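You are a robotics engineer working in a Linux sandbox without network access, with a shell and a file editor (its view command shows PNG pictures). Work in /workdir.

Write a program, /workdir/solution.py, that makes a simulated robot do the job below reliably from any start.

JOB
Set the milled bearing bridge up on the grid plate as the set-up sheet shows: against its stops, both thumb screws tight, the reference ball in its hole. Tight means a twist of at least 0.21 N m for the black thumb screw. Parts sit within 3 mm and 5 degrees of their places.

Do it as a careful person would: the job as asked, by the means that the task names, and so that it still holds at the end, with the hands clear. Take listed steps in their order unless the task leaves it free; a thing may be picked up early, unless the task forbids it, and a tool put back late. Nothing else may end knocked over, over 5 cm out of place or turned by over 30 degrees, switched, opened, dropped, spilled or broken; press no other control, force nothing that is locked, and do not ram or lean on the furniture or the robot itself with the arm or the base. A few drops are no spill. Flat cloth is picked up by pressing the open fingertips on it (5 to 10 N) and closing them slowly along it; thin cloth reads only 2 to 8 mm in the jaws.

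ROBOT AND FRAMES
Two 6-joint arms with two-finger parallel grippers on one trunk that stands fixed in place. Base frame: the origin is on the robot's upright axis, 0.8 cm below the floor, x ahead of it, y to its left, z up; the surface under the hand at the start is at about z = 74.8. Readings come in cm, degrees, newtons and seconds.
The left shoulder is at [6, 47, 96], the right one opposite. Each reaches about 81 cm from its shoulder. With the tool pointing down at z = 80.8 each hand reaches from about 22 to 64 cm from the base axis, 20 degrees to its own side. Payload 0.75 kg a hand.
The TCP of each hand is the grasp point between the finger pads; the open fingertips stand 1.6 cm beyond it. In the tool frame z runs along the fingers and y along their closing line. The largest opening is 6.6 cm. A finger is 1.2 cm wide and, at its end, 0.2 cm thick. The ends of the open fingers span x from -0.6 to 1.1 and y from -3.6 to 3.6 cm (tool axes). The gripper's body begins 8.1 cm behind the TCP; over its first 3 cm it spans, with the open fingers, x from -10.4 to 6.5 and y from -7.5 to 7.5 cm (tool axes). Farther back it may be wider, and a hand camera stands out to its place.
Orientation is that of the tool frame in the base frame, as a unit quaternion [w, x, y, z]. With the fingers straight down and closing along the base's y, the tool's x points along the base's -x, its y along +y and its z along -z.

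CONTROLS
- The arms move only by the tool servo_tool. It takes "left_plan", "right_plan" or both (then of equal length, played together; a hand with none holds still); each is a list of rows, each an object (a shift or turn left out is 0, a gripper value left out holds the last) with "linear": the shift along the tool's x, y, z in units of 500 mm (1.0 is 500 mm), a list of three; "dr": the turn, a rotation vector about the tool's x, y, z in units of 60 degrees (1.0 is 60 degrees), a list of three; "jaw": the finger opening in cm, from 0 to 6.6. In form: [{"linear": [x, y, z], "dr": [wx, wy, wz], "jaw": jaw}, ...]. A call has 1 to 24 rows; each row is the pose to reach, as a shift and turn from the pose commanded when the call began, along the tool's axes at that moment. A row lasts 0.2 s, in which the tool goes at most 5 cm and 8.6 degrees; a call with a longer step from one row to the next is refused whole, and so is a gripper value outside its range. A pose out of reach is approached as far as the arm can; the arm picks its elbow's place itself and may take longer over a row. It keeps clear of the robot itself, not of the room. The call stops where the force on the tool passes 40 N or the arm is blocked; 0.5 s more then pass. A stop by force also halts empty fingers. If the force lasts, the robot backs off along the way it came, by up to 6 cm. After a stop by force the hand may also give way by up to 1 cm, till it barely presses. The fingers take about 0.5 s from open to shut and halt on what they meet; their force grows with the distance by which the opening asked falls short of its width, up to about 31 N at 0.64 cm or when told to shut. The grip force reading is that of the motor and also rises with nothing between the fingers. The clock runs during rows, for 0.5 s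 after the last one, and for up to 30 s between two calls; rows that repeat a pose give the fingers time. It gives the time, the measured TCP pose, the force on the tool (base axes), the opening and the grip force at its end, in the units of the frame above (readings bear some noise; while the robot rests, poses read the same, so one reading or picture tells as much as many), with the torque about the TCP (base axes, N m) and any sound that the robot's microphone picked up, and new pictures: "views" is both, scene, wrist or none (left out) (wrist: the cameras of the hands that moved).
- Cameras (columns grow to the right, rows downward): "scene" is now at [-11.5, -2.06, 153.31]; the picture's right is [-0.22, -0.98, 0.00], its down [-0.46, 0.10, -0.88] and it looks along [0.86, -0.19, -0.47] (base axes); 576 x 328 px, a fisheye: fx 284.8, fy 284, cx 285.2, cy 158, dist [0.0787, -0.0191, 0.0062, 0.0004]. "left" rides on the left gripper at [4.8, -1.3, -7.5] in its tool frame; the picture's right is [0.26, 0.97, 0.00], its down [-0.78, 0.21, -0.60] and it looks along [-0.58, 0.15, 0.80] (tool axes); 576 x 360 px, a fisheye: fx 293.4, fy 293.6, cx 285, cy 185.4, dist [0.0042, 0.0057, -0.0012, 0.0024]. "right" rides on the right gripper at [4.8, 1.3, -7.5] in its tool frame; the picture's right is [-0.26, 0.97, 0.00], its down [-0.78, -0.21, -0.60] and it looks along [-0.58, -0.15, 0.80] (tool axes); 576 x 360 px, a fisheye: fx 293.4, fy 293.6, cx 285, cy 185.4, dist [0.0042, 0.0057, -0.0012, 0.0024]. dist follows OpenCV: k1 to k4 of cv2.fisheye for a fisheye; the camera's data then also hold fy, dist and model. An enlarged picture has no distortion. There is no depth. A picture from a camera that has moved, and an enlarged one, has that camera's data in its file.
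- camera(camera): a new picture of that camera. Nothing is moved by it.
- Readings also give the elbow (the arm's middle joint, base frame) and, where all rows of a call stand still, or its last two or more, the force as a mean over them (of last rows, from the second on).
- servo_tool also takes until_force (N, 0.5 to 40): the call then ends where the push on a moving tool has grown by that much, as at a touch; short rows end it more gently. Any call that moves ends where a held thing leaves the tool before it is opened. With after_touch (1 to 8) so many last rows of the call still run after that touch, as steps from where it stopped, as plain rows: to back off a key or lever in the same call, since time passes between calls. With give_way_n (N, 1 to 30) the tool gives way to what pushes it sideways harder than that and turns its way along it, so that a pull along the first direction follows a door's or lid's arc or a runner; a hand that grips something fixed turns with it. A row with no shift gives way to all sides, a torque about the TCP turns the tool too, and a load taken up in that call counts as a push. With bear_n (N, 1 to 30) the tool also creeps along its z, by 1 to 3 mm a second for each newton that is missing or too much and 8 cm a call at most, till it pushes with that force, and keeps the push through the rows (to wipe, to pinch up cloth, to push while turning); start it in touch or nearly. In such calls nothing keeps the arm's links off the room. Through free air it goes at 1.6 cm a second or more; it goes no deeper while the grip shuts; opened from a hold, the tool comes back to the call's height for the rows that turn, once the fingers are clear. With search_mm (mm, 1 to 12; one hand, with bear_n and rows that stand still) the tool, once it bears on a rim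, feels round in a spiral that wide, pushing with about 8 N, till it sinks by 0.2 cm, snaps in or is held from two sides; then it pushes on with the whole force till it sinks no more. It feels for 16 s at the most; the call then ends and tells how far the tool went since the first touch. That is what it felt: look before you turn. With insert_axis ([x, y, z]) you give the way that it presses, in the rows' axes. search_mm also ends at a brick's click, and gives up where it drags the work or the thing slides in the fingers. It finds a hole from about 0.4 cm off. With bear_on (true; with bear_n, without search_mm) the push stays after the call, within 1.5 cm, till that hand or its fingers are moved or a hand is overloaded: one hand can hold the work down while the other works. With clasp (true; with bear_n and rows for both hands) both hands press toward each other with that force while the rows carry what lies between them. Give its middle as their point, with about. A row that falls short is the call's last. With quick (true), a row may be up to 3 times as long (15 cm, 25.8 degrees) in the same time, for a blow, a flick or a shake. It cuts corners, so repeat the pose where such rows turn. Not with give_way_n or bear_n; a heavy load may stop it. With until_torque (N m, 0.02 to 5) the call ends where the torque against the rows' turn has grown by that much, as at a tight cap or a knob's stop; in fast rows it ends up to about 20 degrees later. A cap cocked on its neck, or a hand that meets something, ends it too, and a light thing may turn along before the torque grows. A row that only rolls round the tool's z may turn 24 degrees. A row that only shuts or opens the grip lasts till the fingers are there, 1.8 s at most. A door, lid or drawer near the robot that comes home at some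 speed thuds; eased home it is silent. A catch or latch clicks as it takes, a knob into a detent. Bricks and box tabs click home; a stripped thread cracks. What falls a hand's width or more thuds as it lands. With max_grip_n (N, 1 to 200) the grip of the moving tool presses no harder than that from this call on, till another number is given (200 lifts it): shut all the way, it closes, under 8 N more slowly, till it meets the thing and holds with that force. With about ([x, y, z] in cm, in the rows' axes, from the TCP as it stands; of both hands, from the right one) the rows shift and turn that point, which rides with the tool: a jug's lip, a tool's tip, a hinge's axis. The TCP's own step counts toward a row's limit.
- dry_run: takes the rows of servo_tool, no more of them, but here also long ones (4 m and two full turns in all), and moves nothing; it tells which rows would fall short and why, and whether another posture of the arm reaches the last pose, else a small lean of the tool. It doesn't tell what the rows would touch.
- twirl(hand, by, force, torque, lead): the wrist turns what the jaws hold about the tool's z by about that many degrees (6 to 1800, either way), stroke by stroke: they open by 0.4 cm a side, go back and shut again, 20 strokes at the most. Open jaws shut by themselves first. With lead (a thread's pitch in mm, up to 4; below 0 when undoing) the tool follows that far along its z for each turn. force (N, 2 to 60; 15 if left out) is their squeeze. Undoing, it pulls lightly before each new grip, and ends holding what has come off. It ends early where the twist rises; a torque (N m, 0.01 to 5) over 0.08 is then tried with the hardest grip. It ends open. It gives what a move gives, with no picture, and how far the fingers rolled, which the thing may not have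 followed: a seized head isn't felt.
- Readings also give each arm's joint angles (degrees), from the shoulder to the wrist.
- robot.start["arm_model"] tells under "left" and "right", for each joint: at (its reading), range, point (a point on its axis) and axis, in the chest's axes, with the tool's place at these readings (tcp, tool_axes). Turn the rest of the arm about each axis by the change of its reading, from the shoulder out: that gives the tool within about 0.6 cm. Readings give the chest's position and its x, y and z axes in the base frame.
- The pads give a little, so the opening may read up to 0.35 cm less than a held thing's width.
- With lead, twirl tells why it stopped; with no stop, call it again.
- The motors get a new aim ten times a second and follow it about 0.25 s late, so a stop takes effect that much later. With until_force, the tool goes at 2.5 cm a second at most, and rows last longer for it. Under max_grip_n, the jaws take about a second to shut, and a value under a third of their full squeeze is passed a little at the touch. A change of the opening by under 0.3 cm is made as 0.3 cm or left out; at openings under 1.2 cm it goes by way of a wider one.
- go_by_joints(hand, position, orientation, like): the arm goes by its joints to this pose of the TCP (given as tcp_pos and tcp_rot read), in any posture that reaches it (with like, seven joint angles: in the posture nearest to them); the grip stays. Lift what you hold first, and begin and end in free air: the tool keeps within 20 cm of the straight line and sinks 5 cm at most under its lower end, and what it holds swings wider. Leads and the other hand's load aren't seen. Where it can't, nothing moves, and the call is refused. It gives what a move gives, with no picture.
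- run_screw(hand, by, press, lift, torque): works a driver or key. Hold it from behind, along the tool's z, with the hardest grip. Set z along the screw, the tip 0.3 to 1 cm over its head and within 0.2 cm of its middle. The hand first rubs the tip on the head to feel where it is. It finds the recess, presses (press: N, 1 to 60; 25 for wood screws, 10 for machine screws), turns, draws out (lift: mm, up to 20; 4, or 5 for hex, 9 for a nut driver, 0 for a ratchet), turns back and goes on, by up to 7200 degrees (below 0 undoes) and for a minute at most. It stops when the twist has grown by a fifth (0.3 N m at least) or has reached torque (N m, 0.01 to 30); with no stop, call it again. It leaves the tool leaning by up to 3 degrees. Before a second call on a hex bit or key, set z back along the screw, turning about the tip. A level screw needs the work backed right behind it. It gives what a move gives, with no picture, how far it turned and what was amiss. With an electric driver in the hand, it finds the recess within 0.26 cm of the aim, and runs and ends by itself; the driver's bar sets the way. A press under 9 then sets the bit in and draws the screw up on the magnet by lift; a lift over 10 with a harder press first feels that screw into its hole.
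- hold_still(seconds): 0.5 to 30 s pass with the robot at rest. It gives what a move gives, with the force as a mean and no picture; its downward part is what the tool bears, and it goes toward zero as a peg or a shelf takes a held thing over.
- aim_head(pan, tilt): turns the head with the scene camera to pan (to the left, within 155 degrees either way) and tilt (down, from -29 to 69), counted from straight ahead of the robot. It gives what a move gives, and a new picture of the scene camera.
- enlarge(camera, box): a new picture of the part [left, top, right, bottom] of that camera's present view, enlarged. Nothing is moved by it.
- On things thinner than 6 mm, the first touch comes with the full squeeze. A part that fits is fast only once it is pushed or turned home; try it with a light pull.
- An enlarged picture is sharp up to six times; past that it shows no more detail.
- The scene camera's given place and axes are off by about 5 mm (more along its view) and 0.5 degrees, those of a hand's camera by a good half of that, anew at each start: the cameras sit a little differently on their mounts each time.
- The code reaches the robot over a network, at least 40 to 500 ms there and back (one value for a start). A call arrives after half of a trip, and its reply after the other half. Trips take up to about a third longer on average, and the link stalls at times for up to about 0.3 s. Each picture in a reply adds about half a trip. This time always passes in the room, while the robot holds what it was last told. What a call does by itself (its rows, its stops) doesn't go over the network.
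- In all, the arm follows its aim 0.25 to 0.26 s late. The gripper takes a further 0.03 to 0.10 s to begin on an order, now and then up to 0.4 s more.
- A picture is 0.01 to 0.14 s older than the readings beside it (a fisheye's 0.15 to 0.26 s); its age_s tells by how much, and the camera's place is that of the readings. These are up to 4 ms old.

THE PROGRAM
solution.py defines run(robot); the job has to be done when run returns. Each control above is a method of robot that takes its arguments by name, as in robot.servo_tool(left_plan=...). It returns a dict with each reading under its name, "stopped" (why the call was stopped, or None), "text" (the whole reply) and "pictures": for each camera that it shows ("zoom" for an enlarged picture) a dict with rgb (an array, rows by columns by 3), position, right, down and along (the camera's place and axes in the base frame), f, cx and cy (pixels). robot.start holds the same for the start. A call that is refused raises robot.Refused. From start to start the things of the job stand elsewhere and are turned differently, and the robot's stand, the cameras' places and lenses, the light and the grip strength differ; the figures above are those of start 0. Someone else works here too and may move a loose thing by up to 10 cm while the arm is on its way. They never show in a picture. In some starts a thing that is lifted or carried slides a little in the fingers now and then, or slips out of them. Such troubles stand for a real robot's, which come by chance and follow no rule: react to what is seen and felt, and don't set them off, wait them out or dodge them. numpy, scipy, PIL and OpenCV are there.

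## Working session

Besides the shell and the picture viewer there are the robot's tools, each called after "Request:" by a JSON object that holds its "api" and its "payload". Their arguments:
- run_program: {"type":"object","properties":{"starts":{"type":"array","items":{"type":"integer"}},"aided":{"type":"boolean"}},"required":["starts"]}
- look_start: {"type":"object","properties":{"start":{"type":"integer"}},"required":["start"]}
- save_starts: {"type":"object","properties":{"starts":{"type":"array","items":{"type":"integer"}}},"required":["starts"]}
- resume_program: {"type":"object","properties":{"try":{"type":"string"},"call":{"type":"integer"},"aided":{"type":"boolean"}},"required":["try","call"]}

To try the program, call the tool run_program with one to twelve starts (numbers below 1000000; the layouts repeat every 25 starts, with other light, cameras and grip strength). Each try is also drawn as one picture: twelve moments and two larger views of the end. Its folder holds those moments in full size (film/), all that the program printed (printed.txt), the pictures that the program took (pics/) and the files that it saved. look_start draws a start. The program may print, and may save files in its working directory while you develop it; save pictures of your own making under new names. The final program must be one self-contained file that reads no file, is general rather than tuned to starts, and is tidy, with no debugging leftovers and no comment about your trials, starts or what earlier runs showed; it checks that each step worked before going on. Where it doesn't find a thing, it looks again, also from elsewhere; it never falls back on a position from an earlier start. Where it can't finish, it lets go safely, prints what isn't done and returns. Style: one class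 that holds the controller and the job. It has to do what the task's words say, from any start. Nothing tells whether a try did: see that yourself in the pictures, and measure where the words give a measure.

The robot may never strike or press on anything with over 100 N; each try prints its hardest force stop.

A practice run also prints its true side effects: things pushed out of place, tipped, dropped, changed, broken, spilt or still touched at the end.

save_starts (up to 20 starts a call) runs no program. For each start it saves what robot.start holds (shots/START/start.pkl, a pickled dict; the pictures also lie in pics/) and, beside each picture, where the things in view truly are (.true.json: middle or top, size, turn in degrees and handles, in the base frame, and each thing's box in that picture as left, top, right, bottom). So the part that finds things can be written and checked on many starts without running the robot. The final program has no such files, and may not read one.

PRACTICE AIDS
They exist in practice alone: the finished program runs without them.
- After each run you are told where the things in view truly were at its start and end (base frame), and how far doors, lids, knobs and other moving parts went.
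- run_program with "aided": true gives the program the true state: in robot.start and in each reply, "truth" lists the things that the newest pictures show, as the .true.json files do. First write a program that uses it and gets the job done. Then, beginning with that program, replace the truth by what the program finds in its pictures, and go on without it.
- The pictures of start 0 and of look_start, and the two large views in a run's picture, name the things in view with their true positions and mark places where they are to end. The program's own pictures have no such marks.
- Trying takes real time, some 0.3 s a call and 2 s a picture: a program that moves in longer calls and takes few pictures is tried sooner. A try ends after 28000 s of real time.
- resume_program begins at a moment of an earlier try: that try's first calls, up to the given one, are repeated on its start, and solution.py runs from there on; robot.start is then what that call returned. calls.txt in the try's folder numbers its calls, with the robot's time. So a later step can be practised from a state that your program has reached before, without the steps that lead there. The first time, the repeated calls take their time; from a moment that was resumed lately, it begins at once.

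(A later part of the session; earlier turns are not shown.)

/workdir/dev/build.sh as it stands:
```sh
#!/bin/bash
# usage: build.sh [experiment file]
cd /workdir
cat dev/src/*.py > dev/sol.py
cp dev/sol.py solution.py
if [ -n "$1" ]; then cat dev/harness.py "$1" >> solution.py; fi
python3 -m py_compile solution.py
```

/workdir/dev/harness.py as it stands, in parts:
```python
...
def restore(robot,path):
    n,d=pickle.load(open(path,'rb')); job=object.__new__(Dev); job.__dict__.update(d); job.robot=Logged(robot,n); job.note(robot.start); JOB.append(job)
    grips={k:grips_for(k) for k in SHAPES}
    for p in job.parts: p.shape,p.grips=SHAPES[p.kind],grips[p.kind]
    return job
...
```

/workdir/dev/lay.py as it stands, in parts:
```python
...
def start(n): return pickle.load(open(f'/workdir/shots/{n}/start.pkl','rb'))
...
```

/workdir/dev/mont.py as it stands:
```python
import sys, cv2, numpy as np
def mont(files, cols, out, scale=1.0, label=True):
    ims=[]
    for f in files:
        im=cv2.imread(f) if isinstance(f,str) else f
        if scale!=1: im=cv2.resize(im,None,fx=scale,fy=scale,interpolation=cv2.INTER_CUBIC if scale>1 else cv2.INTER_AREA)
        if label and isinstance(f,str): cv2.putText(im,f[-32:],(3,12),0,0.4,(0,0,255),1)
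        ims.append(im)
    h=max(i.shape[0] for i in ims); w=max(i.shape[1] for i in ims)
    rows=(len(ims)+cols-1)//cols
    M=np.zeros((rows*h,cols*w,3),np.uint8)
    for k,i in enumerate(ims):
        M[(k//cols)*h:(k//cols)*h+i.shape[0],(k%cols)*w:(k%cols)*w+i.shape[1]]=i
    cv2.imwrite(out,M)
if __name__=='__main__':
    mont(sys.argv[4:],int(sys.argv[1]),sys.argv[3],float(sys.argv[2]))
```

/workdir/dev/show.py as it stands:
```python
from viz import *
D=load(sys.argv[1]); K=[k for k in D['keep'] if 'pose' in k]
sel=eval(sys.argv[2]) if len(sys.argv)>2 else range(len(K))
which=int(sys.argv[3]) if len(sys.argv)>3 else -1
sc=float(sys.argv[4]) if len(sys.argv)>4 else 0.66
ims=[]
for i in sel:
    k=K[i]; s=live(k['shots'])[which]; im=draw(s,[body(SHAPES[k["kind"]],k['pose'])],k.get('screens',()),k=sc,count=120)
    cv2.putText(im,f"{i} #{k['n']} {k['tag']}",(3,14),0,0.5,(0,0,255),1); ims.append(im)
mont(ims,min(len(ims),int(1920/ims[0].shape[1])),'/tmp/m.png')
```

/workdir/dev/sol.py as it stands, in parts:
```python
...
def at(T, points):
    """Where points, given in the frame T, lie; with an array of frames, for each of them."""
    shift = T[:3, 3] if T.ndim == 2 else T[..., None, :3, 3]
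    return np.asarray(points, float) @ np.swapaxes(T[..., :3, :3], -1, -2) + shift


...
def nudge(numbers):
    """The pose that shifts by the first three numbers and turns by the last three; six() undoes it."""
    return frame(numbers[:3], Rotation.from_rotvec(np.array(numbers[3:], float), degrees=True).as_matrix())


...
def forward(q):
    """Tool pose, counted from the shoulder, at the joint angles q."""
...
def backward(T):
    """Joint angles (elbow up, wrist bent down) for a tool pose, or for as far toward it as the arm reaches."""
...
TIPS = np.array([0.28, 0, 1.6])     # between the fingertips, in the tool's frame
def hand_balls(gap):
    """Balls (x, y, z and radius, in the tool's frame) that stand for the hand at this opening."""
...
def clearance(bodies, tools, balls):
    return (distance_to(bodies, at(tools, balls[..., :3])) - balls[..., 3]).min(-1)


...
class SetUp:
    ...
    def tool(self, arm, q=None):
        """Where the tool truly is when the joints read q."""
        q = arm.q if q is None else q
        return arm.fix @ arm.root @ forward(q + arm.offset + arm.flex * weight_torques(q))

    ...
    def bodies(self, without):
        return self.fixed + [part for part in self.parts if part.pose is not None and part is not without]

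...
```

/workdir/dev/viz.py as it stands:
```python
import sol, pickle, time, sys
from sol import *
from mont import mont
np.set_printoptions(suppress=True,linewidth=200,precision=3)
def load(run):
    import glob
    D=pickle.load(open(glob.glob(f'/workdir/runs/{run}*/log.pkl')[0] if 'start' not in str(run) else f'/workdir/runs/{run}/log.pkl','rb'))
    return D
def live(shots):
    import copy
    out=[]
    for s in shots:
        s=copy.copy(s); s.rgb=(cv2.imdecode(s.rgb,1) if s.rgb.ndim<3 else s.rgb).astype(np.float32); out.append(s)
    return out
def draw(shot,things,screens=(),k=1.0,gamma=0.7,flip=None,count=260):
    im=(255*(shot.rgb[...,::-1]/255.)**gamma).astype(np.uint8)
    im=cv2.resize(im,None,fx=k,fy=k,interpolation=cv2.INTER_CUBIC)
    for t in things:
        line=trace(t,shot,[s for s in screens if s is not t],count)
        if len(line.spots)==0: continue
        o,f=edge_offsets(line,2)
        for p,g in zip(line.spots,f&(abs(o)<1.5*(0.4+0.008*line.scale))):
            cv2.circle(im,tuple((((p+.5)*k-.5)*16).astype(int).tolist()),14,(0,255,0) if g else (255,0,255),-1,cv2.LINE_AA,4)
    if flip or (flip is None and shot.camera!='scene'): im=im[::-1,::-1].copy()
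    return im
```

```bash
cd /workdir && cut -c1-230 runs/021_start1/trace.txt
```

```text
#280 ROUTE screw right tilt 38 width 2.8 cost 0.4 [34.9  0.2  3.6  0.   0.   0.3] -> [-7.5  0.   4.2  0.   0.   0. ]
   fit[0] spot screw pose [34.96  0.37  3.66] d [0.01 0.13 0.02] [-0.3  0.3 -0.3] merit 0.66
   fit[1] spot screw pose [35.03  0.46  3.59] d [ 0.05  0.2  -0.04] [-1.   1.6 -0.6] merit 0.66
   fit[2] spot screw pose [34.98  0.4   3.64] d [-0.01  0.   -0.01] [-0.9  1.1 -0.9] merit 0.68
  #284 settle [ 0.01  0.07 -0.03] turn [0.  0.  0.1] q [ 18.  36.  90. -47.  33.  72.] gap 4.2 F [ 1. -3. -0.]
  #285 sink [0.05 0.01 0.2 ] gap 4.2 F [ 3. -9. -0.]
  #286 jaws 0 [0.01 0.04 0.04] gap 2.64 F [-1.  4. -0.]
   grid None shift [0. 0. 0.]
   fit[3] hand screw pose [-7.51 -0.03 10.63] d [-0.08  0.11  0.04] [0.9 0.5 0. ] merit 0.74
   fit[4] hand clamp pose [-10.46  -0.07   0.01] d [-0.05 -0.12 -0.01] [ 0.2 -0.1 -0.6] merit 0.87
  #292 settle [ 0.02  0.04 -0.04] turn [0.2 0.  0.1] q [46. 63. 29. -1. 51. -4.] gap 2.64 F [ 12. -13.  -2.]
  #293 sink [-0.06 -0.02  0.59] gap 2.64 F [ 14. -17.  -1.]
  #295 sink [-0.06  0.07  0.15] gap 2.64 F [ 11. -14.  -1.]
  #296 jaws 3.9 [-0.02  0.01  0.06] gap 3.93 F [-4.  5. -0.]
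   fit[5] spot screw pose [-7.59 -0.01  4.86] d [-0.05 -0.04 -0.02] [-1.2 -1.4  0.5] merit 0.68
CHECKPOINT t call 298 t 773.1
stroke left [77.54 70.54 63.54 56.54 49.54 42.54 35.54 28.54 21.54 14.54  7.54] tilt 29.999999999999993
   fit[6] spot screw pose [-7.49  0.16  4.79] d [ 0.09  0.14 -0.07] [-1.   0.1 -0.4] merit 0.73
  #305 settle [-0.   -0.01  0.09] turn [-0.1 -0.2  0.2] q [-45.  58.  42.  19.  60. -44.] gap 4.23 F [-8. -6. -2.]
  #306 sink [0.08 0.08 0.14] gap 4.23 F [-14. -12.  -2.]
#308 0 10 start [-7.35  0.42  5.21] end [-7.3   0.01  5.1 ] lag -0.01 gap 2.7 9.6 W [-14.4    8.2    5.6    0.03  -0.32   0.09] [[75.3, 82.2], [74.1, 81.0]]
#310 1 10 start [-7.44  0.12  4.79] end [-7.44 -0.02  4.71] lag -0.25 gap 2.7 8.1 W [-19.3   11.9    4.9   -0.05  -0.4    0.14] [[75.3, 82.2], [74.1, 81.0]]
#312 2 10 start [-7.44  0.16  4.7 ] end [-7.41 -0.    4.61] lag -0.24 gap 2.7 9.0 W [-17.7   10.6    4.1    0.03  -0.38   0.12] [[75.3, 82.2], [74.1, 81.0]]
#314 3 10 start [-7.48 -0.01  4.72] end [-7.46 -0.02  4.61] lag -0.03 gap 2.7 9.3 W [-20.3   12.7    6.6   -0.06  -0.33   0.11] [[75.3, 82.2], [74.1, 81.0]]
#316 4 10 start [-7.48 -0.1   4.62] end [-7.5  -0.02  4.49] lag 0.05 gap 2.7 8.7 W [-20.3   13.     3.8    0.05  -0.32   0.15] [[75.2, 82.1], [74.1, 81.0]]
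#318 5 10 start [-7.48 -0.01  4.83] end [-7.43 -0.02  4.7 ] lag 0.10 gap 2.7 8.8 W [-18.7   13.3    5.8   -0.05  -0.32   0.15] [[75.2, 82.1], [74.1, 81.0]]
#320 6 10 start [-7.46  0.07  4.68] end [-7.42 -0.02  4.61] lag 0.12 gap 2.7 8.5 W [-17.7   10.8    5.    -0.02  -0.33   0.15] [[75.2, 82.1], [74.1, 81.0]]
#322 7 10 start [-7.46  0.03  4.66] end [-7.45  0.    4.59] lag -0.07 gap 2.7 9.0 W [-17.7   11.1    4.6   -0.02  -0.38   0.11] [[75.2, 82.1], [74.1, 81.0]]
#324 8 10 start [-7.48  0.01  4.64] end [-7.44 -0.02  4.53] lag 0.07 gap 2.7 8.3 W [-17.2   10.6    5.3    0.01  -0.39   0.1 ] [[75.1, 82.0], [74.1, 81.0]]
#326 9 10 start [-7.46  0.04  4.58] end [-7.46 -0.01  4.49] lag -0.21 gap 2.7 8.6 W [-17.8    9.9    5.2   -0.01  -0.38   0.15] [[75.1, 82.0], [74.1, 81.0]]
#328 10 10 start [-7.46  0.01  4.6 ] end [-7.46 -0.03  4.5 ] lag 0.16 gap 2.7 9.0 W [-18.9   12.2    6.3   -0.05  -0.35   0.16] [[75.1, 82.0], [74.1, 81.0]]
#330 11 10 start [-7.47  0.06  4.56] end [-7.45 -0.01  4.46] lag 0.05 gap 2.7 8.9 W [-17.5   11.2    4.5    0.01  -0.35   0.17] [[75.1, 82.0], [74.1, 81.0]]
#332 12 10 start [-7.48 -0.07  4.57] end [-7.54 -0.04  4.42] lag -0.22 gap 2.7 8.9 W [-18.8   12.2    5.    -0.01  -0.33   0.15] [[75.1, 82.0], [74.1, 81.0]]
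#334 13 10 start [-7.46  0.1   4.32] end [-7.48 -0.01  4.26] lag 0.18 gap 2.7 8.8 W [-18.6   12.6    4.4    0.    -0.38   0.11] [[75.0, 81.9], [74.1, 81.0]]
#336 14 10 start [-7.48  0.02  4.37] end [-7.48 -0.01  4.28] lag 0.20 gap 2.7 9.0 W [-18.4   11.2    6.1   -0.01  -0.38   0.12] [[75.0, 81.9], [74.1, 81.0]]
#338 15 10 start [-7.45  0.03  4.38] end [-7.47 -0.04  4.3 ] lag -0.07 gap 2.7 8.1 W [-18.3   10.6    4.8   -0.02  -0.37   0.17] [[75.0, 81.9], [74.1, 81.0]]
#340 16 10 start [-7.46  0.07  4.38] end [-7.4  -0.02  4.3 ] lag -0.04 gap 2.7 8.5 W [-15.9   10.5    4.2   -0.02  -0.43   0.16] [[75.0, 81.9], [74.1, 81.0]]
#342 17 10 start [-7.44  0.12  4.37] end [-7.43 -0.01  4.29] lag 0.07 gap 2.7 8.5 W [-17.9   10.8    4.5   -0.05  -0.42   0.14] [[74.9, 81.8], [74.1, 81.0]]
#344 18 10 start [-7.47  0.03  4.28] end [-7.43 -0.02  4.21] lag -0.18 gap 2.7 9.1 W [-18.1   10.4    3.4    0.01  -0.38   0.12] [[74.9, 81.8], [74.1, 81.0]]
#346 19 10 start [-7.48 -0.13  4.13] end [-7.59 -0.04  3.99] lag -0.23 gap 2.7 8.9 W [-17.8   10.6    3.1    0.04  -0.39   0.12] [[74.9, 81.8], [74.1, 81.0]]
#348 20 10 start [-7.46  0.05  4.16] end [-7.5  -0.02  4.09] lag 0.35 gap 2.7 8.7 W [-16.3   10.3    4.9   -0.07  -0.33   0.18] [[74.9, 81.8], [74.1, 81.0]]
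#350 21 10 start [-7.46  0.05  4.21] end [-7.54 -0.05  3.9 ] lag 0.27 gap 2.7 9.2 W [-18.3   11.7    3.6   -0.01  -0.37   0.18] [[74.9, 81.8], [74.1, 81.0]]
#352 22 10 start [-7.47  0.01  4.2 ] end [-7.59 -0.05  3.77] lag 0.28 gap 2.7 8.6 W [-18.2   11.6    3.7   -0.02  -0.37   0.17] [[74.9, 81.8], [74.1, 81.0]]
#354 23 10 start [-7.47  0.    4.21] end [-7.63 -0.06  3.78] lag 0.61 gap 2.73 9.1 W [-17.9   12.3    4.1   -0.17  -0.26   0.22] [[74.9, 81.8], [74.1, 81.0]]
#356 24 10 start [-7.43  0.    4.11] end [-7.67 -0.07  3.69] lag 0.23 gap 2.73 8.2 W [-17.6   12.1    3.3   -0.02  -0.33   0.22] [[74.9, 81.8], [74.1, 81.0]]
#358 25 10 start [-7.47  0.01  4.13] end [-7.63 -0.08  3.74] lag 0.59 gap 2.73 8.2 W [-19.    11.5    4.    -0.02  -0.36   0.18] [[74.9, 81.8], [74.1, 81.0]]
#360 26 10 start [-7.47  0.06  3.93] end [-7.68 -0.06  3.62] lag 0.70 gap 2.7 7.5 W [-18.5   12.2    3.6   -0.01  -0.34   0.23] [[74.9, 81.8], [74.1, 81.0]]
#362 27 10 start [-7.47 -0.02  4.1 ] end [-7.53 -0.07  3.62] lag 0.90 gap 2.7 8.2 W [-17.9   10.7    4.1    0.    -0.29   0.18] [[74.9, 81.8], [74.1, 81.0]]
#364 28 10 start [-7.46  0.01  4.1 ] end [-7.7  -0.08  3.65] lag 0.75 gap 2.7 9.1 W [-18.1   11.4    2.3    0.01  -0.3    0.24] [[74.9, 81.8], [74.1, 81.0]]
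#366 29 10 start [-7.45  0.05  4.01] end [-7.61 -0.07  3.69] lag 0.94 gap 2.7 8.9 W [-19.8   13.     3.8    0.01  -0.28   0.2 ] [[74.9, 81.8], [74.1, 81.0]]
#368 30 10 start [-7.48 -0.16  4.15] end [-7.5  -0.04  3.62] lag 0.72 gap 2.7 8.8 W [-18.4   11.5    5.3   -0.02  -0.3    0.23] [[74.9, 81.8], [74.1, 81.0]]
#370 31 10 start [-7.46  0.01  4.11] end [-7.63 -0.08  3.65] lag 0.78 gap 2.7 8.5 W [-18.6   11.5    4.2    0.    -0.33   0.25] [[74.9, 81.8], [74.1, 81.0]]
#372 32 10 start [-7.48 -0.05  4.08] end [-7.66 -0.07  3.7 ] lag 0.84 gap 2.7 8.0 W [-18.7   12.     3.7   -0.04  -0.31   0.23] [[74.9, 81.8], [74.1, 81.0]]
#374 33 10 start [-7.49 -0.07  4.16] end [-7.7  -0.07  3.73] lag 0.53 gap 2.7 9.3 W [-18.    12.1    2.8    0.02  -0.36   0.19] [[74.9, 81.8], [74.1, 81.0]]
#376 34 10 start [-7.45 -0.04  4.07] end [-7.56 -0.05  3.69] lag 0.49 gap 2.7 8.8 W [-18.5   12.1    2.3    0.02  -0.31   0.25] [[74.9, 81.8], [74.1, 81.0]]
#378 35 10 start [-7.49 -0.05  4.06] end [-7.63 -0.08  3.64] lag 0.52 gap 2.7 8.3 W [-19.1   12.4    3.1   -0.01  -0.34   0.21] [[74.9, 81.8], [74.1, 81.0]]
#380 36 10 start [-7.48 -0.    4.1 ] end [-7.51 -0.07  3.71] lag 0.31 gap 2.7 9.4 W [-19.1   11.2    3.3   -0.01  -0.37   0.22] [[74.9, 81.8], [74.1, 81.0]]
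#382 37 10 start [-7.45  0.04  4.12] end [-7.55 -0.04  3.65] lag 0.67 gap 2.7 8.3 W [-19.4   12.6    4.2   -0.03  -0.31   0.18] [[74.9, 81.8], [74.1, 81.0]]
#384 38 10 start [-7.43  0.16  3.91] end [-7.56 -0.06  3.63] lag 0.50 gap 2.7 8.9 W [-19.7   12.7    3.6   -0.03  -0.27   0.15] [[74.9, 81.8], [74.1, 81.0]]
#386 39 10 start [-7.48 -0.04  4.  ] end [-7.6  -0.06  3.63] lag 0.39 gap 2.7 8.6 W [-18.6   12.1    3.8   -0.05  -0.33   0.13] [[74.9, 81.8], [74.1, 81.0]]
#388 40 10 start [-7.45  0.03  3.95] end [-7.61 -0.05  3.59] lag 0.45 gap 2.7 8.6 W [-17.7   12.     3.8   -0.05  -0.29   0.16] [[74.9, 81.8], [74.1, 81.0]]
  #389 jaws 4.0 [-0.05 -0.15 -0.34] gap 3.99 F [-17. -19.   3.]
   fit[7] spot screw pose [-7.32  0.06  4.23] d [0.16 0.05 0.03] [-0.2  0.6  0.4] merit 0.70
CHECKPOINT 9 call 391 t 1123.2
{'servo_tool': [104, 430.0], 'enlarge': [5, 4.4], 'camera': [1, 0.9], 'go_by_joints': [1, 1.8]} cpu 3
```

View /workdir/runs/021_start1/film.png

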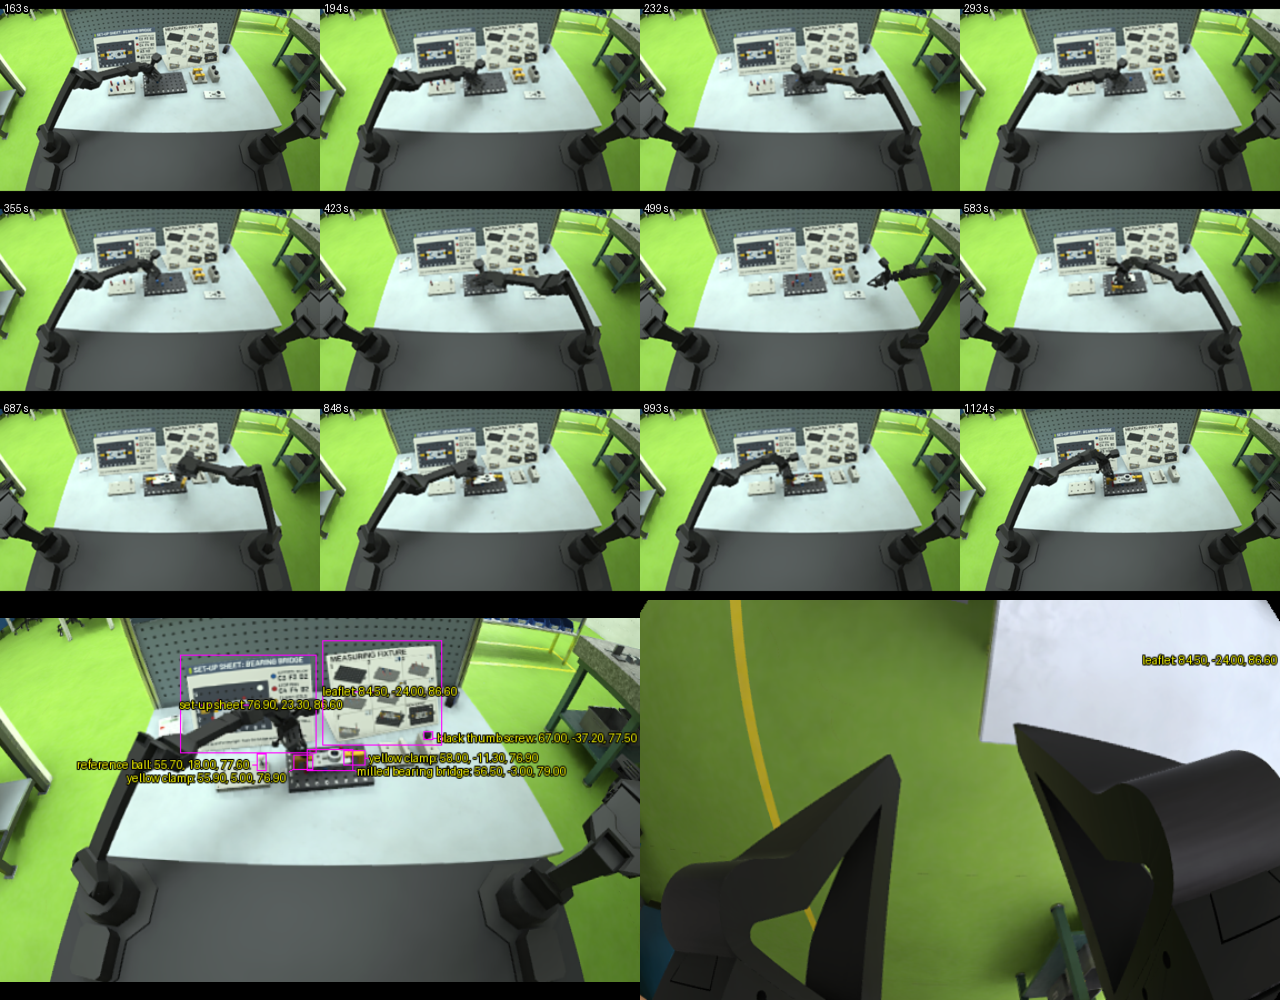

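```bash
cd /workdir && cat > dev/tr.py <<'E'
import sys
from viz import *
d=load(sys.argv[1]); words=sys.argv[2].split(','); a,b=(int(sys.argv[3]),int(sys.argv[4])) if len(sys.argv)>3 else (0,1e9)
last=None
for e in d['log']:
    T=e['r'].get('truth') or []
    s=' | '.join('%s %s y%d t%d'%(t['name'].split()[-1],t['centre'],t['yaw'],t['tilt']) for t in T if any(w in t['name'] for w in words))
    if s!=last and a<=e['n']<=b: print(e['n'],e['name'][:5],s)
    last=s
E
python3 dev/tr.py 021_start1 bridge,screw,clamp | cut -c1-200; python3 dev/show.py 021 "[0,3,4,5,6,7]" -1 0.9
```

```text
281 servo bridge [56.5, -2.8, 79.3] y-81 t6 | clamp [55.9, 5.0, 77.0] y-84 t1 | clamp [58.1, -11.6, 77.5] y94 t7 | screw [61.7, -37.8, 77.5] y-83 t0 | screw [67.0, -37.2, 77.5] y-83 t0
286 servo bridge [56.5, -2.8, 79.3] y-81 t6 | clamp [55.9, 5.0, 77.0] y-84 t1 | clamp [58.1, -11.6, 77.5] y94 t7 | screw [61.8, -37.8, 77.6] y-83 t0 | screw [67.0, -37.2, 77.5] y-83 t0
287 servo bridge [56.5, -2.8, 79.3] y-81 t6 | clamp [55.9, 5.0, 77.0] y-84 t1 | clamp [58.1, -11.6, 77.5] y94 t7 | screw [61.9, -38.0, 83.9] y-83 t0 | screw [67.0, -37.2, 77.5] y-83 t0
288 servo bridge [56.5, -2.8, 79.3] y-81 t6 | clamp [55.9, 5.0, 77.0] y-84 t1 | clamp [58.1, -11.6, 77.5] y94 t7 | screw [56.1, 4.3, 84.5] y-12 t2 | screw [67.0, -37.2, 77.5] y-83 t0
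289 servo bridge [56.5, -2.8, 79.3] y-81 t6 | clamp [55.9, 5.0, 77.0] y-84 t1 | clamp [58.1, -11.6, 77.5] y94 t7 | screw [56.1, 4.2, 84.5] y-12 t2 | screw [67.0, -37.2, 77.5] y-83 t0
292 servo bridge [56.5, -2.8, 79.3] y-81 t6 | clamp [55.9, 5.0, 77.0] y-84 t1 | clamp [58.1, -11.6, 77.5] y94 t7 | screw [55.9, 4.1, 83.5] y-12 t1 | screw [67.0, -37.2, 77.5] y-83 t0
293 servo bridge [56.5, -2.8, 79.3] y-81 t5 | clamp [55.8, 5.0, 76.9] y-85 t1 | clamp [58.1, -11.6, 77.5] y95 t7 | screw [55.9, 4.2, 82.1] y-12 t0 | screw [67.0, -37.2, 77.5] y-83 t0
294 servo bridge [56.5, -2.8, 79.3] y-81 t6 | clamp [55.7, 5.0, 76.9] y-89 t0 | clamp [58.0, -11.6, 77.5] y95 t7 | screw [55.7, 4.4, 78.9] y-12 t1 | screw [67.0, -37.2, 77.5] y-83 t0
295 servo bridge [56.5, -2.8, 79.3] y-81 t6 | clamp [55.7, 5.0, 76.9] y-89 t0 | clamp [58.0, -11.6, 77.5] y95 t7 | screw [55.8, 4.4, 78.9] y-11 t3 | screw [67.0, -37.2, 77.5] y-83 t0
296 servo bridge [56.5, -2.9, 79.3] y-82 t5 | clamp [55.9, 5.0, 76.9] y-84 t1 | clamp [58.0, -11.6, 77.5] y96 t7 | screw [56.1, 4.3, 78.8] y-4 t0 | screw [67.0, -37.2, 77.5] y-83 t0
297 servo bridge [56.5, -2.9, 79.3] y-82 t6 | clamp [55.9, 5.0, 77.0] y-84 t1 | clamp [58.0, -11.6, 77.5] y96 t7 | screw [56.1, 4.3, 78.8] y-4 t0 | screw [67.0, -37.2, 77.5] y-83 t0
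308 servo bridge [56.5, -2.9, 79.3] y-82 t6 | clamp [55.9, 5.0, 77.0] y-84 t1 | clamp [58.0, -11.6, 77.5] y96 t7 | screw [56.1, 4.3, 78.8] y-62 t0 | screw [67.0, -37.2, 77.5] y-83 t0
310 servo bridge [56.5, -2.9, 79.3] y-82 t6 | clamp [55.9, 5.0, 77.0] y-84 t1 | clamp [58.0, -11.6, 77.5] y96 t7 | screw [56.1, 4.3, 78.8] y-130 t0 | screw [67.0, -37.2, 77.5] y-83 t0
312 servo bridge [56.5, -2.9, 79.3] y-82 t6 | clamp [55.9, 5.0, 77.0] y-84 t1 | clamp [58.0, -11.6, 77.5] y96 t7 | screw [56.1, 4.3, 78.7] y162 t0 | screw [67.0, -37.2, 77.5] y-83 t0
314 servo bridge [56.5, -2.9, 79.3] y-81 t5 | clamp [55.9, 5.0, 77.0] y-85 t1 | clamp [58.0, -11.6, 77.5] y97 t7 | screw [56.1, 4.3, 78.7] y93 t0 | screw [67.0, -37.2, 77.5] y-83 t0
316 servo bridge [56.5, -2.9, 79.3] y-81 t5 | clamp [55.9, 5.0, 76.9] y-85 t1 | clamp [58.0, -11.6, 77.5] y97 t7 | screw [56.1, 4.3, 78.7] y26 t0 | screw [67.0, -37.2, 77.5] y-83 t0
318 servo bridge [56.5, -2.9, 79.3] y-81 t5 | clamp [55.9, 5.0, 76.9] y-85 t1 | clamp [58.0, -11.6, 77.4] y97 t7 | screw [56.1, 4.3, 78.7] y-41 t0 | screw [67.0, -37.2, 77.5] y-83 t0
320 servo bridge [56.5, -2.9, 79.3] y-81 t5 | clamp [55.9, 5.0, 76.9] y-85 t1 | clamp [58.0, -11.6, 77.4] y97 t7 | screw [56.1, 4.3, 78.6] y-109 t0 | screw [67.0, -37.2, 77.5] y-83 t0
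322 servo bridge [56.4, -2.9, 79.3] y-81 t5 | clamp [55.9, 5.0, 76.9] y-85 t1 | clamp [58.0, -11.6, 77.4] y97 t7 | screw [56.1, 4.3, 78.6] y-177 t0 | screw [67.0, -37.2, 77.5] y-83 t0
324 servo bridge [56.4, -2.9, 79.3] y-81 t5 | clamp [55.9, 5.0, 76.9] y-85 t1 | clamp [58.0, -11.6, 77.4] y97 t7 | screw [56.1, 4.3, 78.6] y116 t0 | screw [67.0, -37.2, 77.5] y-83 t0
326 servo bridge [56.4, -2.9, 79.3] y-80 t5 | clamp [55.9, 5.0, 76.9] y-85 t1 | clamp [58.0, -11.6, 77.4] y97 t7 | screw [56.1, 4.3, 78.6] y49 t0 | screw [67.0, -37.2, 77.5] y-83 t0
327 servo bridge [56.5, -2.9, 79.3] y-80 t5 | clamp [55.9, 5.0, 76.9] y-85 t1 | clamp [58.0, -11.6, 77.4] y97 t7 | screw [56.1, 4.3, 78.6] y49 t0 | screw [67.0, -37.2, 77.5] y-83 t0
328 servo bridge [56.4, -2.9, 79.3] y-80 t5 | clamp [55.9, 5.0, 76.9] y-85 t0 | clamp [58.0, -11.6, 77.4] y97 t7 | screw [56.1, 4.3, 78.6] y-19 t0 | screw [67.0, -37.2, 77.5] y-83 t0
330 servo bridge [56.4, -2.9, 79.3] y-80 t5 | clamp [55.9, 5.0, 76.9] y-85 t0 | clamp [58.0, -11.6, 77.4] y97 t7 | screw [56.1, 4.3, 78.5] y-87 t0 | screw [67.0, -37.2, 77.5] y-83 t0
332 servo bridge [56.4, -3.0, 79.3] y-80 t5 | clamp [55.9, 5.0, 76.9] y-85 t0 | clamp [58.0, -11.6, 77.4] y97 t7 | screw [56.1, 4.3, 78.5] y-155 t0 | screw [67.0, -37.2, 77.5] y-83 t0
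334 servo bridge [56.4, -3.0, 79.3] y-80 t5 | clamp [55.9, 5.0, 76.9] y-85 t0 | clamp [58.0, -11.6, 77.4] y97 t7 | screw [56.1, 4.3, 78.5] y140 t0 | screw [67.0, -37.2, 77.5] y-83 t0
336 servo bridge [56.4, -3.0, 79.3] y-80 t5 | clamp [55.9, 5.0, 76.9] y-85 t0 | clamp [58.0, -11.6, 77.4] y97 t7 | screw [56.1, 4.3, 78.5] y73 t0 | screw [67.0, -37.2, 77.5] y-83 t0
338 servo bridge [56.4, -3.0, 79.3] y-80 t5 | clamp [55.9, 5.0, 76.9] y-85 t0 | clamp [58.0, -11.6, 77.4] y97 t7 | screw [56.1, 4.3, 78.4] y4 t0 | screw [67.0, -37.2, 77.5] y-83 t0
340 servo bridge [56.4, -3.0, 79.3] y-80 t5 | clamp [55.9, 5.0, 76.9] y-85 t0 | clamp [58.0, -11.6, 77.4] y97 t7 | screw [56.1, 4.3, 78.4] y-64 t0 | screw [67.0, -37.2, 77.5] y-83 t0
342 servo bridge [56.4, -3.0, 79.3] y-80 t5 | clamp [55.9, 5.0, 76.9] y-85 t0 | clamp [58.0, -11.6, 77.4] y97 t7 | screw [56.1, 4.3, 78.4] y-130 t0 | screw [67.0, -37.2, 77.5] y-83 t0
344 servo bridge [56.4, -3.0, 79.3] y-80 t5 | clamp [55.9, 5.0, 76.9] y-85 t0 | clamp [58.0, -11.6, 77.4] y97 t7 | screw [56.1, 4.3, 78.4] y161 t0 | screw [67.0, -37.2, 77.5] y-83 t0
346 servo bridge [56.5, -3.0, 79.3] y-80 t5 | clamp [55.9, 5.0, 76.9] y-85 t0 | clamp [58.0, -11.6, 77.4] y97 t7 | screw [56.1, 4.3, 78.3] y94 t0 | screw [67.0, -37.2, 77.5] y-83 t0
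347 servo bridge [56.5, -2.9, 79.3] y-80 t5 | clamp [55.9, 5.0, 76.9] y-85 t0 | clamp [58.0, -11.6, 77.4] y97 t7 | screw [56.1, 4.3, 78.3] y94 t0 | screw [67.0, -37.2, 77.5] y-83 t0
348 servo bridge [56.5, -3.0, 79.3] y-80 t4 | clamp [55.9, 5.0, 76.9] y-85 t0 | clamp [58.0, -11.6, 77.5] y97 t7 | screw [56.1, 4.3, 78.3] y29 t0 | screw [67.0, -37.2, 77.5] y-83 t0
349 servo bridge [56.5, -2.9, 79.3] y-80 t4 | clamp [55.9, 5.0, 76.9] y-85 t0 | clamp [58.0, -11.6, 77.5] y97 t7 | screw [56.1, 4.3, 78.3] y29 t0 | screw [67.0, -37.2, 77.5] y-83 t0
350 servo bridge [56.5, -2.9, 79.3] y-80 t4 | clamp [55.9, 5.0, 76.9] y-85 t0 | clamp [58.0, -11.6, 77.5] y97 t7 | screw [56.1, 4.3, 78.3] y3 t0 | screw [67.0, -37.2, 77.5] y-83 t0
352 servo bridge [56.5, -2.9, 79.3] y-80 t4 | clamp [55.9, 5.0, 76.9] y-85 t0 | clamp [58.0, -11.6, 77.5] y97 t7 | screw [56.1, 4.3, 78.3] y1 t0 | screw [67.0, -37.2, 77.5] y-83 t0
354 servo bridge [56.5, -2.9, 79.3] y-80 t4 | clamp [55.9, 5.0, 76.9] y-85 t0 | clamp [58.0, -11.6, 77.5] y97 t7 | screw [56.1, 4.3, 78.3] y-8 t0 | screw [67.0, -37.2, 77.5] y-83 t0
356 servo bridge [56.5, -2.9, 79.3] y-80 t4 | clamp [55.9, 5.0, 76.9] y-85 t0 | clamp [58.0, -11.6, 77.5] y97 t7 | screw [56.1, 4.3, 78.3] y-9 t0 | screw [67.0, -37.2, 77.5] y-83 t0
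358 servo bridge [56.5, -2.9, 79.3] y-80 t4 | clamp [55.9, 5.0, 76.9] y-84 t0 | clamp [58.0, -11.6, 77.4] y97 t7 | screw [56.1, 4.3, 78.3] y-10 t0 | screw [67.0, -37.2, 77.5] y-83 t0
360 servo bridge [56.5, -2.9, 79.3] y-80 t4 | clamp [55.9, 5.0, 76.9] y-84 t0 | clamp [58.0, -11.6, 77.4] y97 t7 | screw [56.1, 4.3, 78.3] y-11 t0 | screw [67.0, -37.2, 77.5] y-83 t0
363 servo bridge [56.5, -2.9, 79.3] y-80 t4 | clamp [55.9, 5.0, 76.9] y-84 t0 | clamp [58.0, -11.6, 77.4] y97 t7 | screw [56.1, 4.3, 78.3] y-12 t0 | screw [67.0, -37.2, 77.5] y-83 t0
366 servo bridge [56.5, -2.9, 79.3] y-80 t4 | clamp [55.9, 5.0, 76.9] y-84 t0 | clamp [58.0, -11.6, 77.4] y97 t7 | screw [56.1, 4.3, 78.3] y-13 t0 | screw [67.0, -37.2, 77.5] y-83 t0
367 servo bridge [56.5, -2.9, 79.3] y-80 t3 | clamp [55.9, 5.0, 76.9] y-84 t0 | clamp [58.0, -11.6, 77.4] y97 t7 | screw [56.1, 4.3, 78.3] y-13 t0 | screw [67.0, -37.2, 77.5] y-83 t0
368 servo bridge [56.5, -2.9, 79.3] y-80 t3 | clamp [55.9, 5.0, 76.9] y-84 t0 | clamp [58.0, -11.6, 77.4] y97 t7 | screw [56.1, 4.3, 78.3] y-14 t0 | screw [67.0, -37.2, 77.5] y-83 t0
369 servo bridge [56.5, -3.0, 79.0] y-80 t0 | clamp [55.9, 5.0, 76.9] y-84 t0 | clamp [58.0, -11.3, 76.9] y98 t0 | screw [56.1, 4.3, 78.3] y-14 t0 | screw [67.0, -37.2, 77.5] y-83 t0
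370 servo bridge [56.5, -3.0, 79.0] y-80 t0 | clamp [55.9, 5.0, 76.9] y-84 t0 | clamp [58.0, -11.3, 76.9] y98 t0 | screw [56.1, 4.3, 78.3] y-15 t0 | screw [67.0, -37.2, 77.5] y-83 t0
374 servo bridge [56.5, -3.0, 79.0] y-80 t0 | clamp [55.9, 5.0, 76.9] y-84 t0 | clamp [58.0, -11.3, 76.9] y98 t0 | screw [56.1, 4.3, 78.3] y-16 t0 | screw [67.0, -37.2, 77.5] y-83 t0
378 servo bridge [56.5, -3.0, 79.0] y-80 t0 | clamp [55.9, 5.0, 76.9] y-84 t0 | clamp [58.0, -11.3, 76.9] y98 t0 | screw [56.1, 4.3, 78.3] y-17 t0 | screw [67.0, -37.2, 77.5] y-83 t0
382 servo bridge [56.5, -3.0, 79.0] y-80 t0 | clamp [55.9, 5.0, 76.9] y-84 t0 | clamp [58.0, -11.3, 76.9] y98 t0 | screw [56.1, 4.3, 78.3] y-18 t0 | screw [67.0, -37.2, 77.5] y-83 t0
388 servo bridge [56.5, -3.0, 79.0] y-80 t0 | clamp [55.9, 5.0, 76.9] y-84 t0 | clamp [58.0, -11.3, 76.9] y98 t0 | screw [56.1, 4.3, 78.3] y-19 t0 | screw [67.0, -37.2, 77.5] y-83 t0
```

View /tmp/m.png

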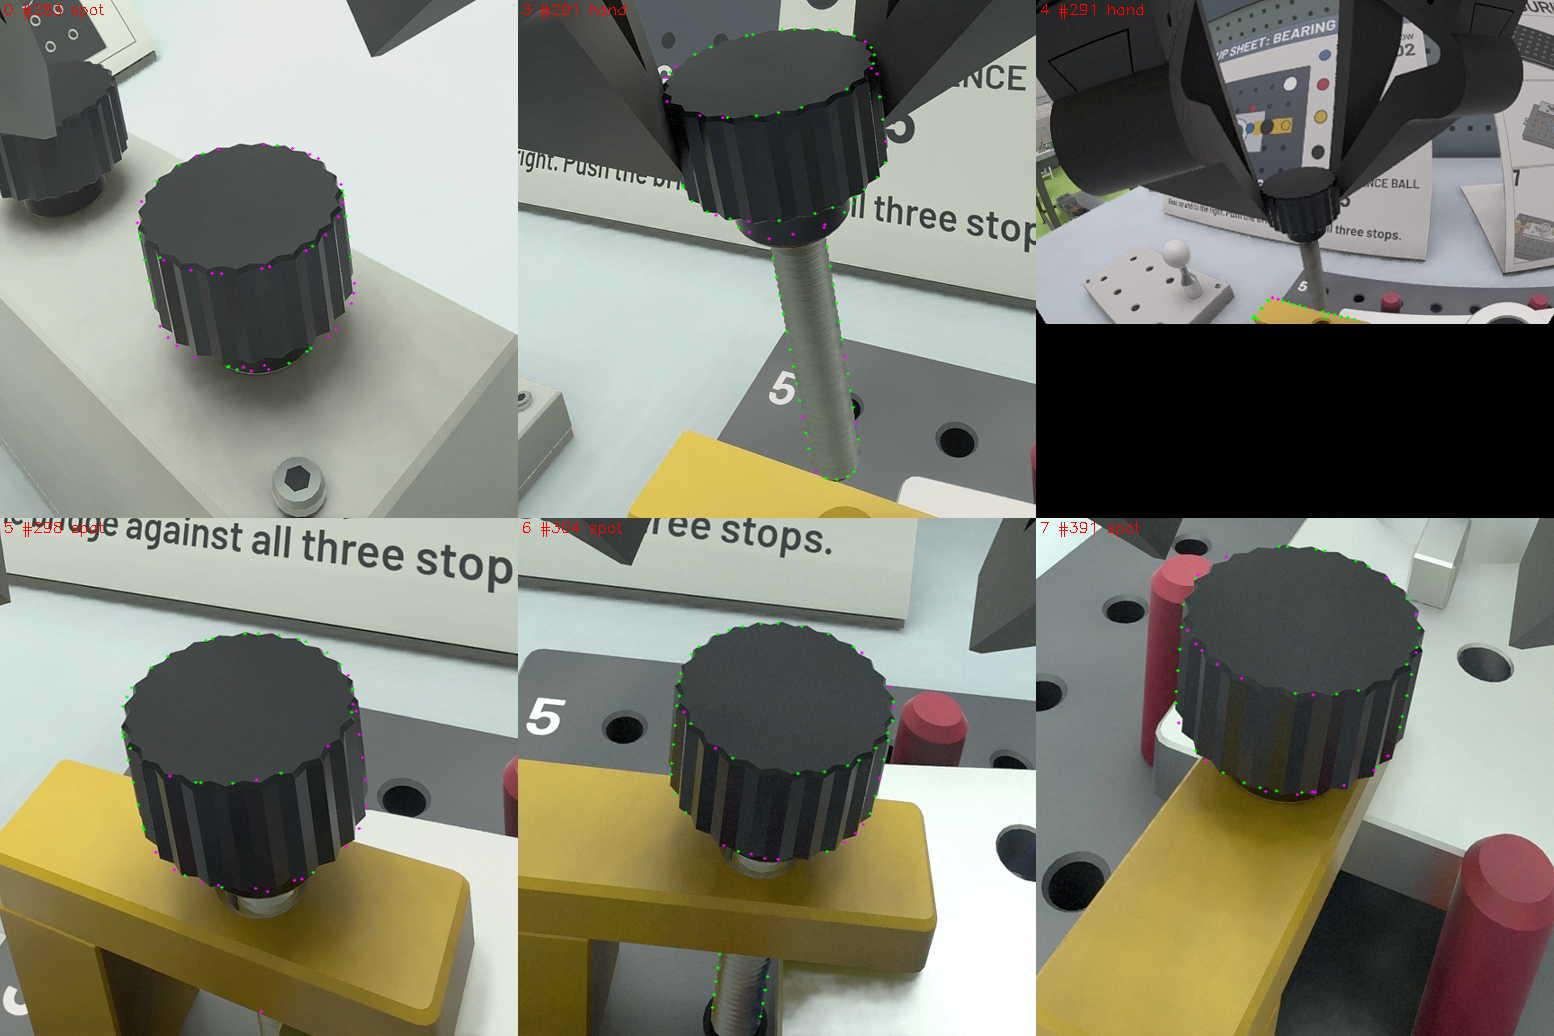

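```bash
cd /workdir && cat > dev/e9.py <<'E'
def run(robot):
    print(robot.start['time_s'],[(t['name'],t['centre'],t['yaw'],t['tilt']) for t in robot.start['truth'] if t['name'][0] in 'myrb'])
    job=restore(robot,'/workdir/runs/020_start1/cp_8.pkl'); a=job.arms[1]; print(a.q,a.aim,job.tool(a)[:3,3])
E
bash dev/build.sh dev/e9.py; python3 dev/tr.py 020_start1 bridge,clamp,pin 270 290 | cut -c1-250; sed -n '58,64p;276,284p' runs/021_start1/calls.txt | cut -c1-150;  sed -n '58,64p;276,284p' runs/020_start1/calls.txt | cut -c1-150; python3 - <<'E'
import sys; sys.path.insert(0,'dev')
from viz import *
d=load('021_start1'); d0=load('020_start1')
job=object.__new__(SetUp); job.__dict__.update(d0['state']); a=job.arms[1]
e=d['log'][0]
print(job.tool(a)[:3,3])
for row in e['kw']['right_plan']:
    T=job.tool(a,backward(forward(a.aim)@nudge(np.r_[np.array(row['linear'])*50,np.array(row['dr'])*60])))
    print(at(T,TIPS),row['jaw'],clearance(job.bodies(None),T,hand_balls(row['jaw'])))
E
```

```text
270 servo pin [59.6, 1.7, 76.9] y163 t4 | pin [53.1, 4.0, 76.9] y-131 t4 | pin [60.7, -7.2, 76.9] y-59 t4 | bridge [56.7, -3.0, 79.0] y-83 t0 | clamp [55.9, 5.0, 76.9] y-83 t0 | clamp [58.3, -11.1, 80.2] y98 t2
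271 camer pin [59.6, 1.7, 76.9] y163 t4 | pin [53.1, 4.0, 76.9] y-131 t4 | pin [60.7, -7.2, 76.9] y-59 t4 | bridge [56.7, -3.0, 79.0] y-83 t0 | clamp [55.9, 5.0, 76.9] y-83 t0 | clamp [58.3, -11.1, 80.2] y98 t1
273 servo pin [59.6, 1.7, 76.9] y163 t4 | pin [53.1, 4.0, 76.9] y-131 t4 | pin [60.7, -7.2, 76.9] y-59 t4 | bridge [56.7, -3.0, 79.0] y-83 t0 | clamp [55.9, 5.0, 76.9] y-83 t0 | clamp [58.1, -11.5, 78.2] y97 t1
274 servo pin [59.6, 1.7, 76.9] y163 t4 | pin [53.1, 4.0, 76.9] y-131 t4 | pin [60.7, -7.2, 76.9] y-59 t4 | bridge [56.7, -3.0, 79.0] y-83 t0 | clamp [55.9, 5.0, 76.9] y-83 t0 | clamp [57.9, -11.3, 77.9] y97 t1
275 servo pin [59.6, 1.7, 76.9] y163 t4 | pin [53.1, 4.0, 76.9] y-131 t4 | pin [60.7, -7.2, 76.9] y-59 t4 | bridge [56.7, -3.0, 79.0] y-83 t0 | clamp [55.9, 5.0, 76.9] y-83 t0 | clamp [58.1, -11.2, 78.8] y97 t1
276 servo pin [59.6, 1.7, 76.9] y163 t4 | pin [53.1, 4.0, 76.9] y-131 t4 | pin [60.7, -7.2, 76.9] y-59 t4 | bridge [56.7, -3.0, 79.0] y-83 t0 | clamp [55.9, 5.0, 76.9] y-83 t0 | clamp [58.1, -11.4, 78.4] y97 t1
277 servo pin [59.6, 1.7, 76.9] y163 t4 | pin [53.1, 4.0, 76.9] y-131 t4 | pin [60.7, -7.2, 76.9] y-59 t4 | bridge [56.7, -3.0, 79.0] y-83 t0 | clamp [55.9, 5.0, 76.9] y-83 t0 | clamp [58.1, -11.3, 77.1] y97 t0
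278 servo pin [59.6, 1.7, 76.9] y163 t4 | pin [53.1, 4.0, 76.9] y-131 t4 | pin [60.7, -7.2, 76.9] y-59 t4 | bridge [56.7, -3.0, 79.0] y-83 t0 | clamp [55.9, 5.0, 76.9] y-83 t0 | clamp [58.0, -11.3, 76.9] y98 t0
58 157.6 s servo_tool
59 159.9 s servo_tool
60 162.5 s servo_tool
61 162.8 s enlarge
62 169.8 s servo_tool
63 174.2 s servo_tool
64 174.6 s enlarge
276 719.1 s servo_tool
277 722.5 s servo_tool
278 723.9 s servo_tool
279 726.6 s servo_tool
280 726.9 s enlarge
281 733.2 s servo_tool
282 737.4 s servo_tool
283 737.7 s enlarge
284 740.6 s servo_tool
58 157.6 s servo_tool
59 159.9 s servo_tool
60 162.5 s servo_tool
61 162.8 s enlarge
62 169.8 s servo_tool
63 174.2 s servo_tool
64 174.6 s enlarge
276 718.7 s servo_tool
277 722.1 s servo_tool
278 723.5 s servo_tool
279 726.2 s servo_tool
280 726.5 s enlarge
[9.1   0.032 7.482]
[8.219 0.842 8.843] 4.199999999999999 1.4
[8.227 0.819 9.282] 4.199999999999999 1.4
[ 8.248  0.762 10.343] 4.199999999999999 1.4
[ 8.269  0.705 11.403] 4.199999999999999 1.4
[ 8.278  0.681 11.842] 4.199999999999999 1.4
[ 8.316  0.411 10.479] 4.199999999999999 1.4
[ 8.521  0.544 11.229] 4.199999999999999 1.4
[ 8.77   0.619 11.124] 4.199999999999999 1.4
[ 9.185  0.738 10.955] 4.199999999999999 1.4
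[ 9.764  0.897 10.73 ] 4.199999999999999 1.4
[10.505  1.088 10.459] 4.199999999999999 1.4
[11.403  1.302 10.157] 4.199999999999999 1.4
[12.451  1.528  9.839] 4.199999999999999 1.4
[13.637  1.757  9.521] 4.199999999999999 1.4
[14.946  1.979  9.22 ] 4.199999999999999 1.4
[16.36   2.185  8.952] 4.199999999999999 1.4
[17.856  2.368  8.729] 4.199999999999999 1.4
[19.407  2.521  8.563] 4.199999999999999 1.4
[20.986  2.641  8.46 ] 4.199999999999999 1.4
[22.564  2.725  8.424] 4.199999999999999 1.4
[24.112  2.774  8.452] 4.199999999999999 1.4
[25.603  2.786  8.54 ] 4.199999999999999 1.4
[27.012  2.764  8.678] 4.199999999999999 1.4
[28.319  2.709  8.856] 4.199999999999999 1.4
```

Request:
{"api": "resume_program", "payload": {"try": "runs/020_start1", "call": 280, "aided": true}}

```text
start 1: the program ran to its end; ended at 727 s after 0 calls; force stops 0; side effects: none; picture: runs/022_start1/film.png
truly, at the start (base frame, cm): blue support middle [49.4, 29.9, 75.6], turned -83.0 degrees; red stop pin middle [49.9, 25.8, 76.6], turned -83.0 degrees; blue support middle [50.5, 21.6, 75.6], turned -83.0 degrees; red stop pin middle [54.2, 30.5, 76.6], turned -83.0 degrees; blue support middle [54.7, 26.4, 75.6], turned -83.0 degrees; red stop pin middle [55.2, 22.2, 76.6], turned -83.0 degrees; reference ball middle [55.7, 18.0, 77.6], turned -83.0 degrees; milled bearing bridge middle [47.7, -35.0, 75.0], turned -89.0 degrees; yellow clamp middle [60.3, -26.6, 76.7], turned -83.0 degrees; yellow clamp middle [65.6, -25.9, 76.7], turned -83.0 degrees; black thumb screw middle [61.7, -37.8, 77.5], turned -83.0 degrees; black thumb screw middle [67.0, -37.2, 77.5], turned -83.0 degrees; set-up sheet middle [76.9, 23.3, 86.6], turned -83.0 degrees
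truly, at the end (base frame, cm): red stop pin middle [59.4, 1.7, 76.8], turned 161.0 degrees; red stop pin middle [53.1, 4.1, 76.9], turned -150.0 degrees; red stop pin middle [60.7, -7.2, 76.9], turned -60.0 degrees; reference ball middle [55.7, 18.0, 77.6], turned -83.0 degrees; milled bearing bridge middle [56.5, -2.8, 79.3], turned -81.0 degrees; yellow clamp middle [55.9, 5.0, 77.0], turned -84.0 degrees; yellow clamp middle [58.1, -11.6, 77.5], turned 94.0 degrees; black thumb screw middle [61.7, -37.8, 77.5], turned -83.0 degrees; black thumb screw middle [67.0, -37.2, 77.5], turned -83.0 degrees; leaflet middle [84.5, -24.0, 86.6], turned -73.0 degrees; set-up sheet middle [76.9, 23.3, 86.6], turned -83.0 degrees
726.9 [('red stop pin', [59.4, 1.7, 76.8], 161.0, 0), ('red stop pin', [53.1, 4.1, 76.9], -150.0, 5), ('red stop pin', [60.7, -7.2, 76.9], -60.0, 4), ('reference ball', [55.7, 18.0, 77.6], -83.0, 0), ('milled bearing bridge', [56.5, -2.8, 79.3], -81.0, 6), ('yellow clamp', [55.9, 5.0, 77.0], -84.0, 1), ('yellow clamp', [58.1, -11.6, 77.5], 94.0, 7), ('black thumb screw', [61.7, -37.8, 77.5], -83.0, 0), ('black thumb screw', [67.0, -37.2, 77.5], -83.0, 0)]
[ 26.09  60.59  40.38  27.11  70.04 -82.57] [ 26.1   58.91  39.16  27.17  70.59 -81.99] [ 9.13 -0.04  7.06]
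```

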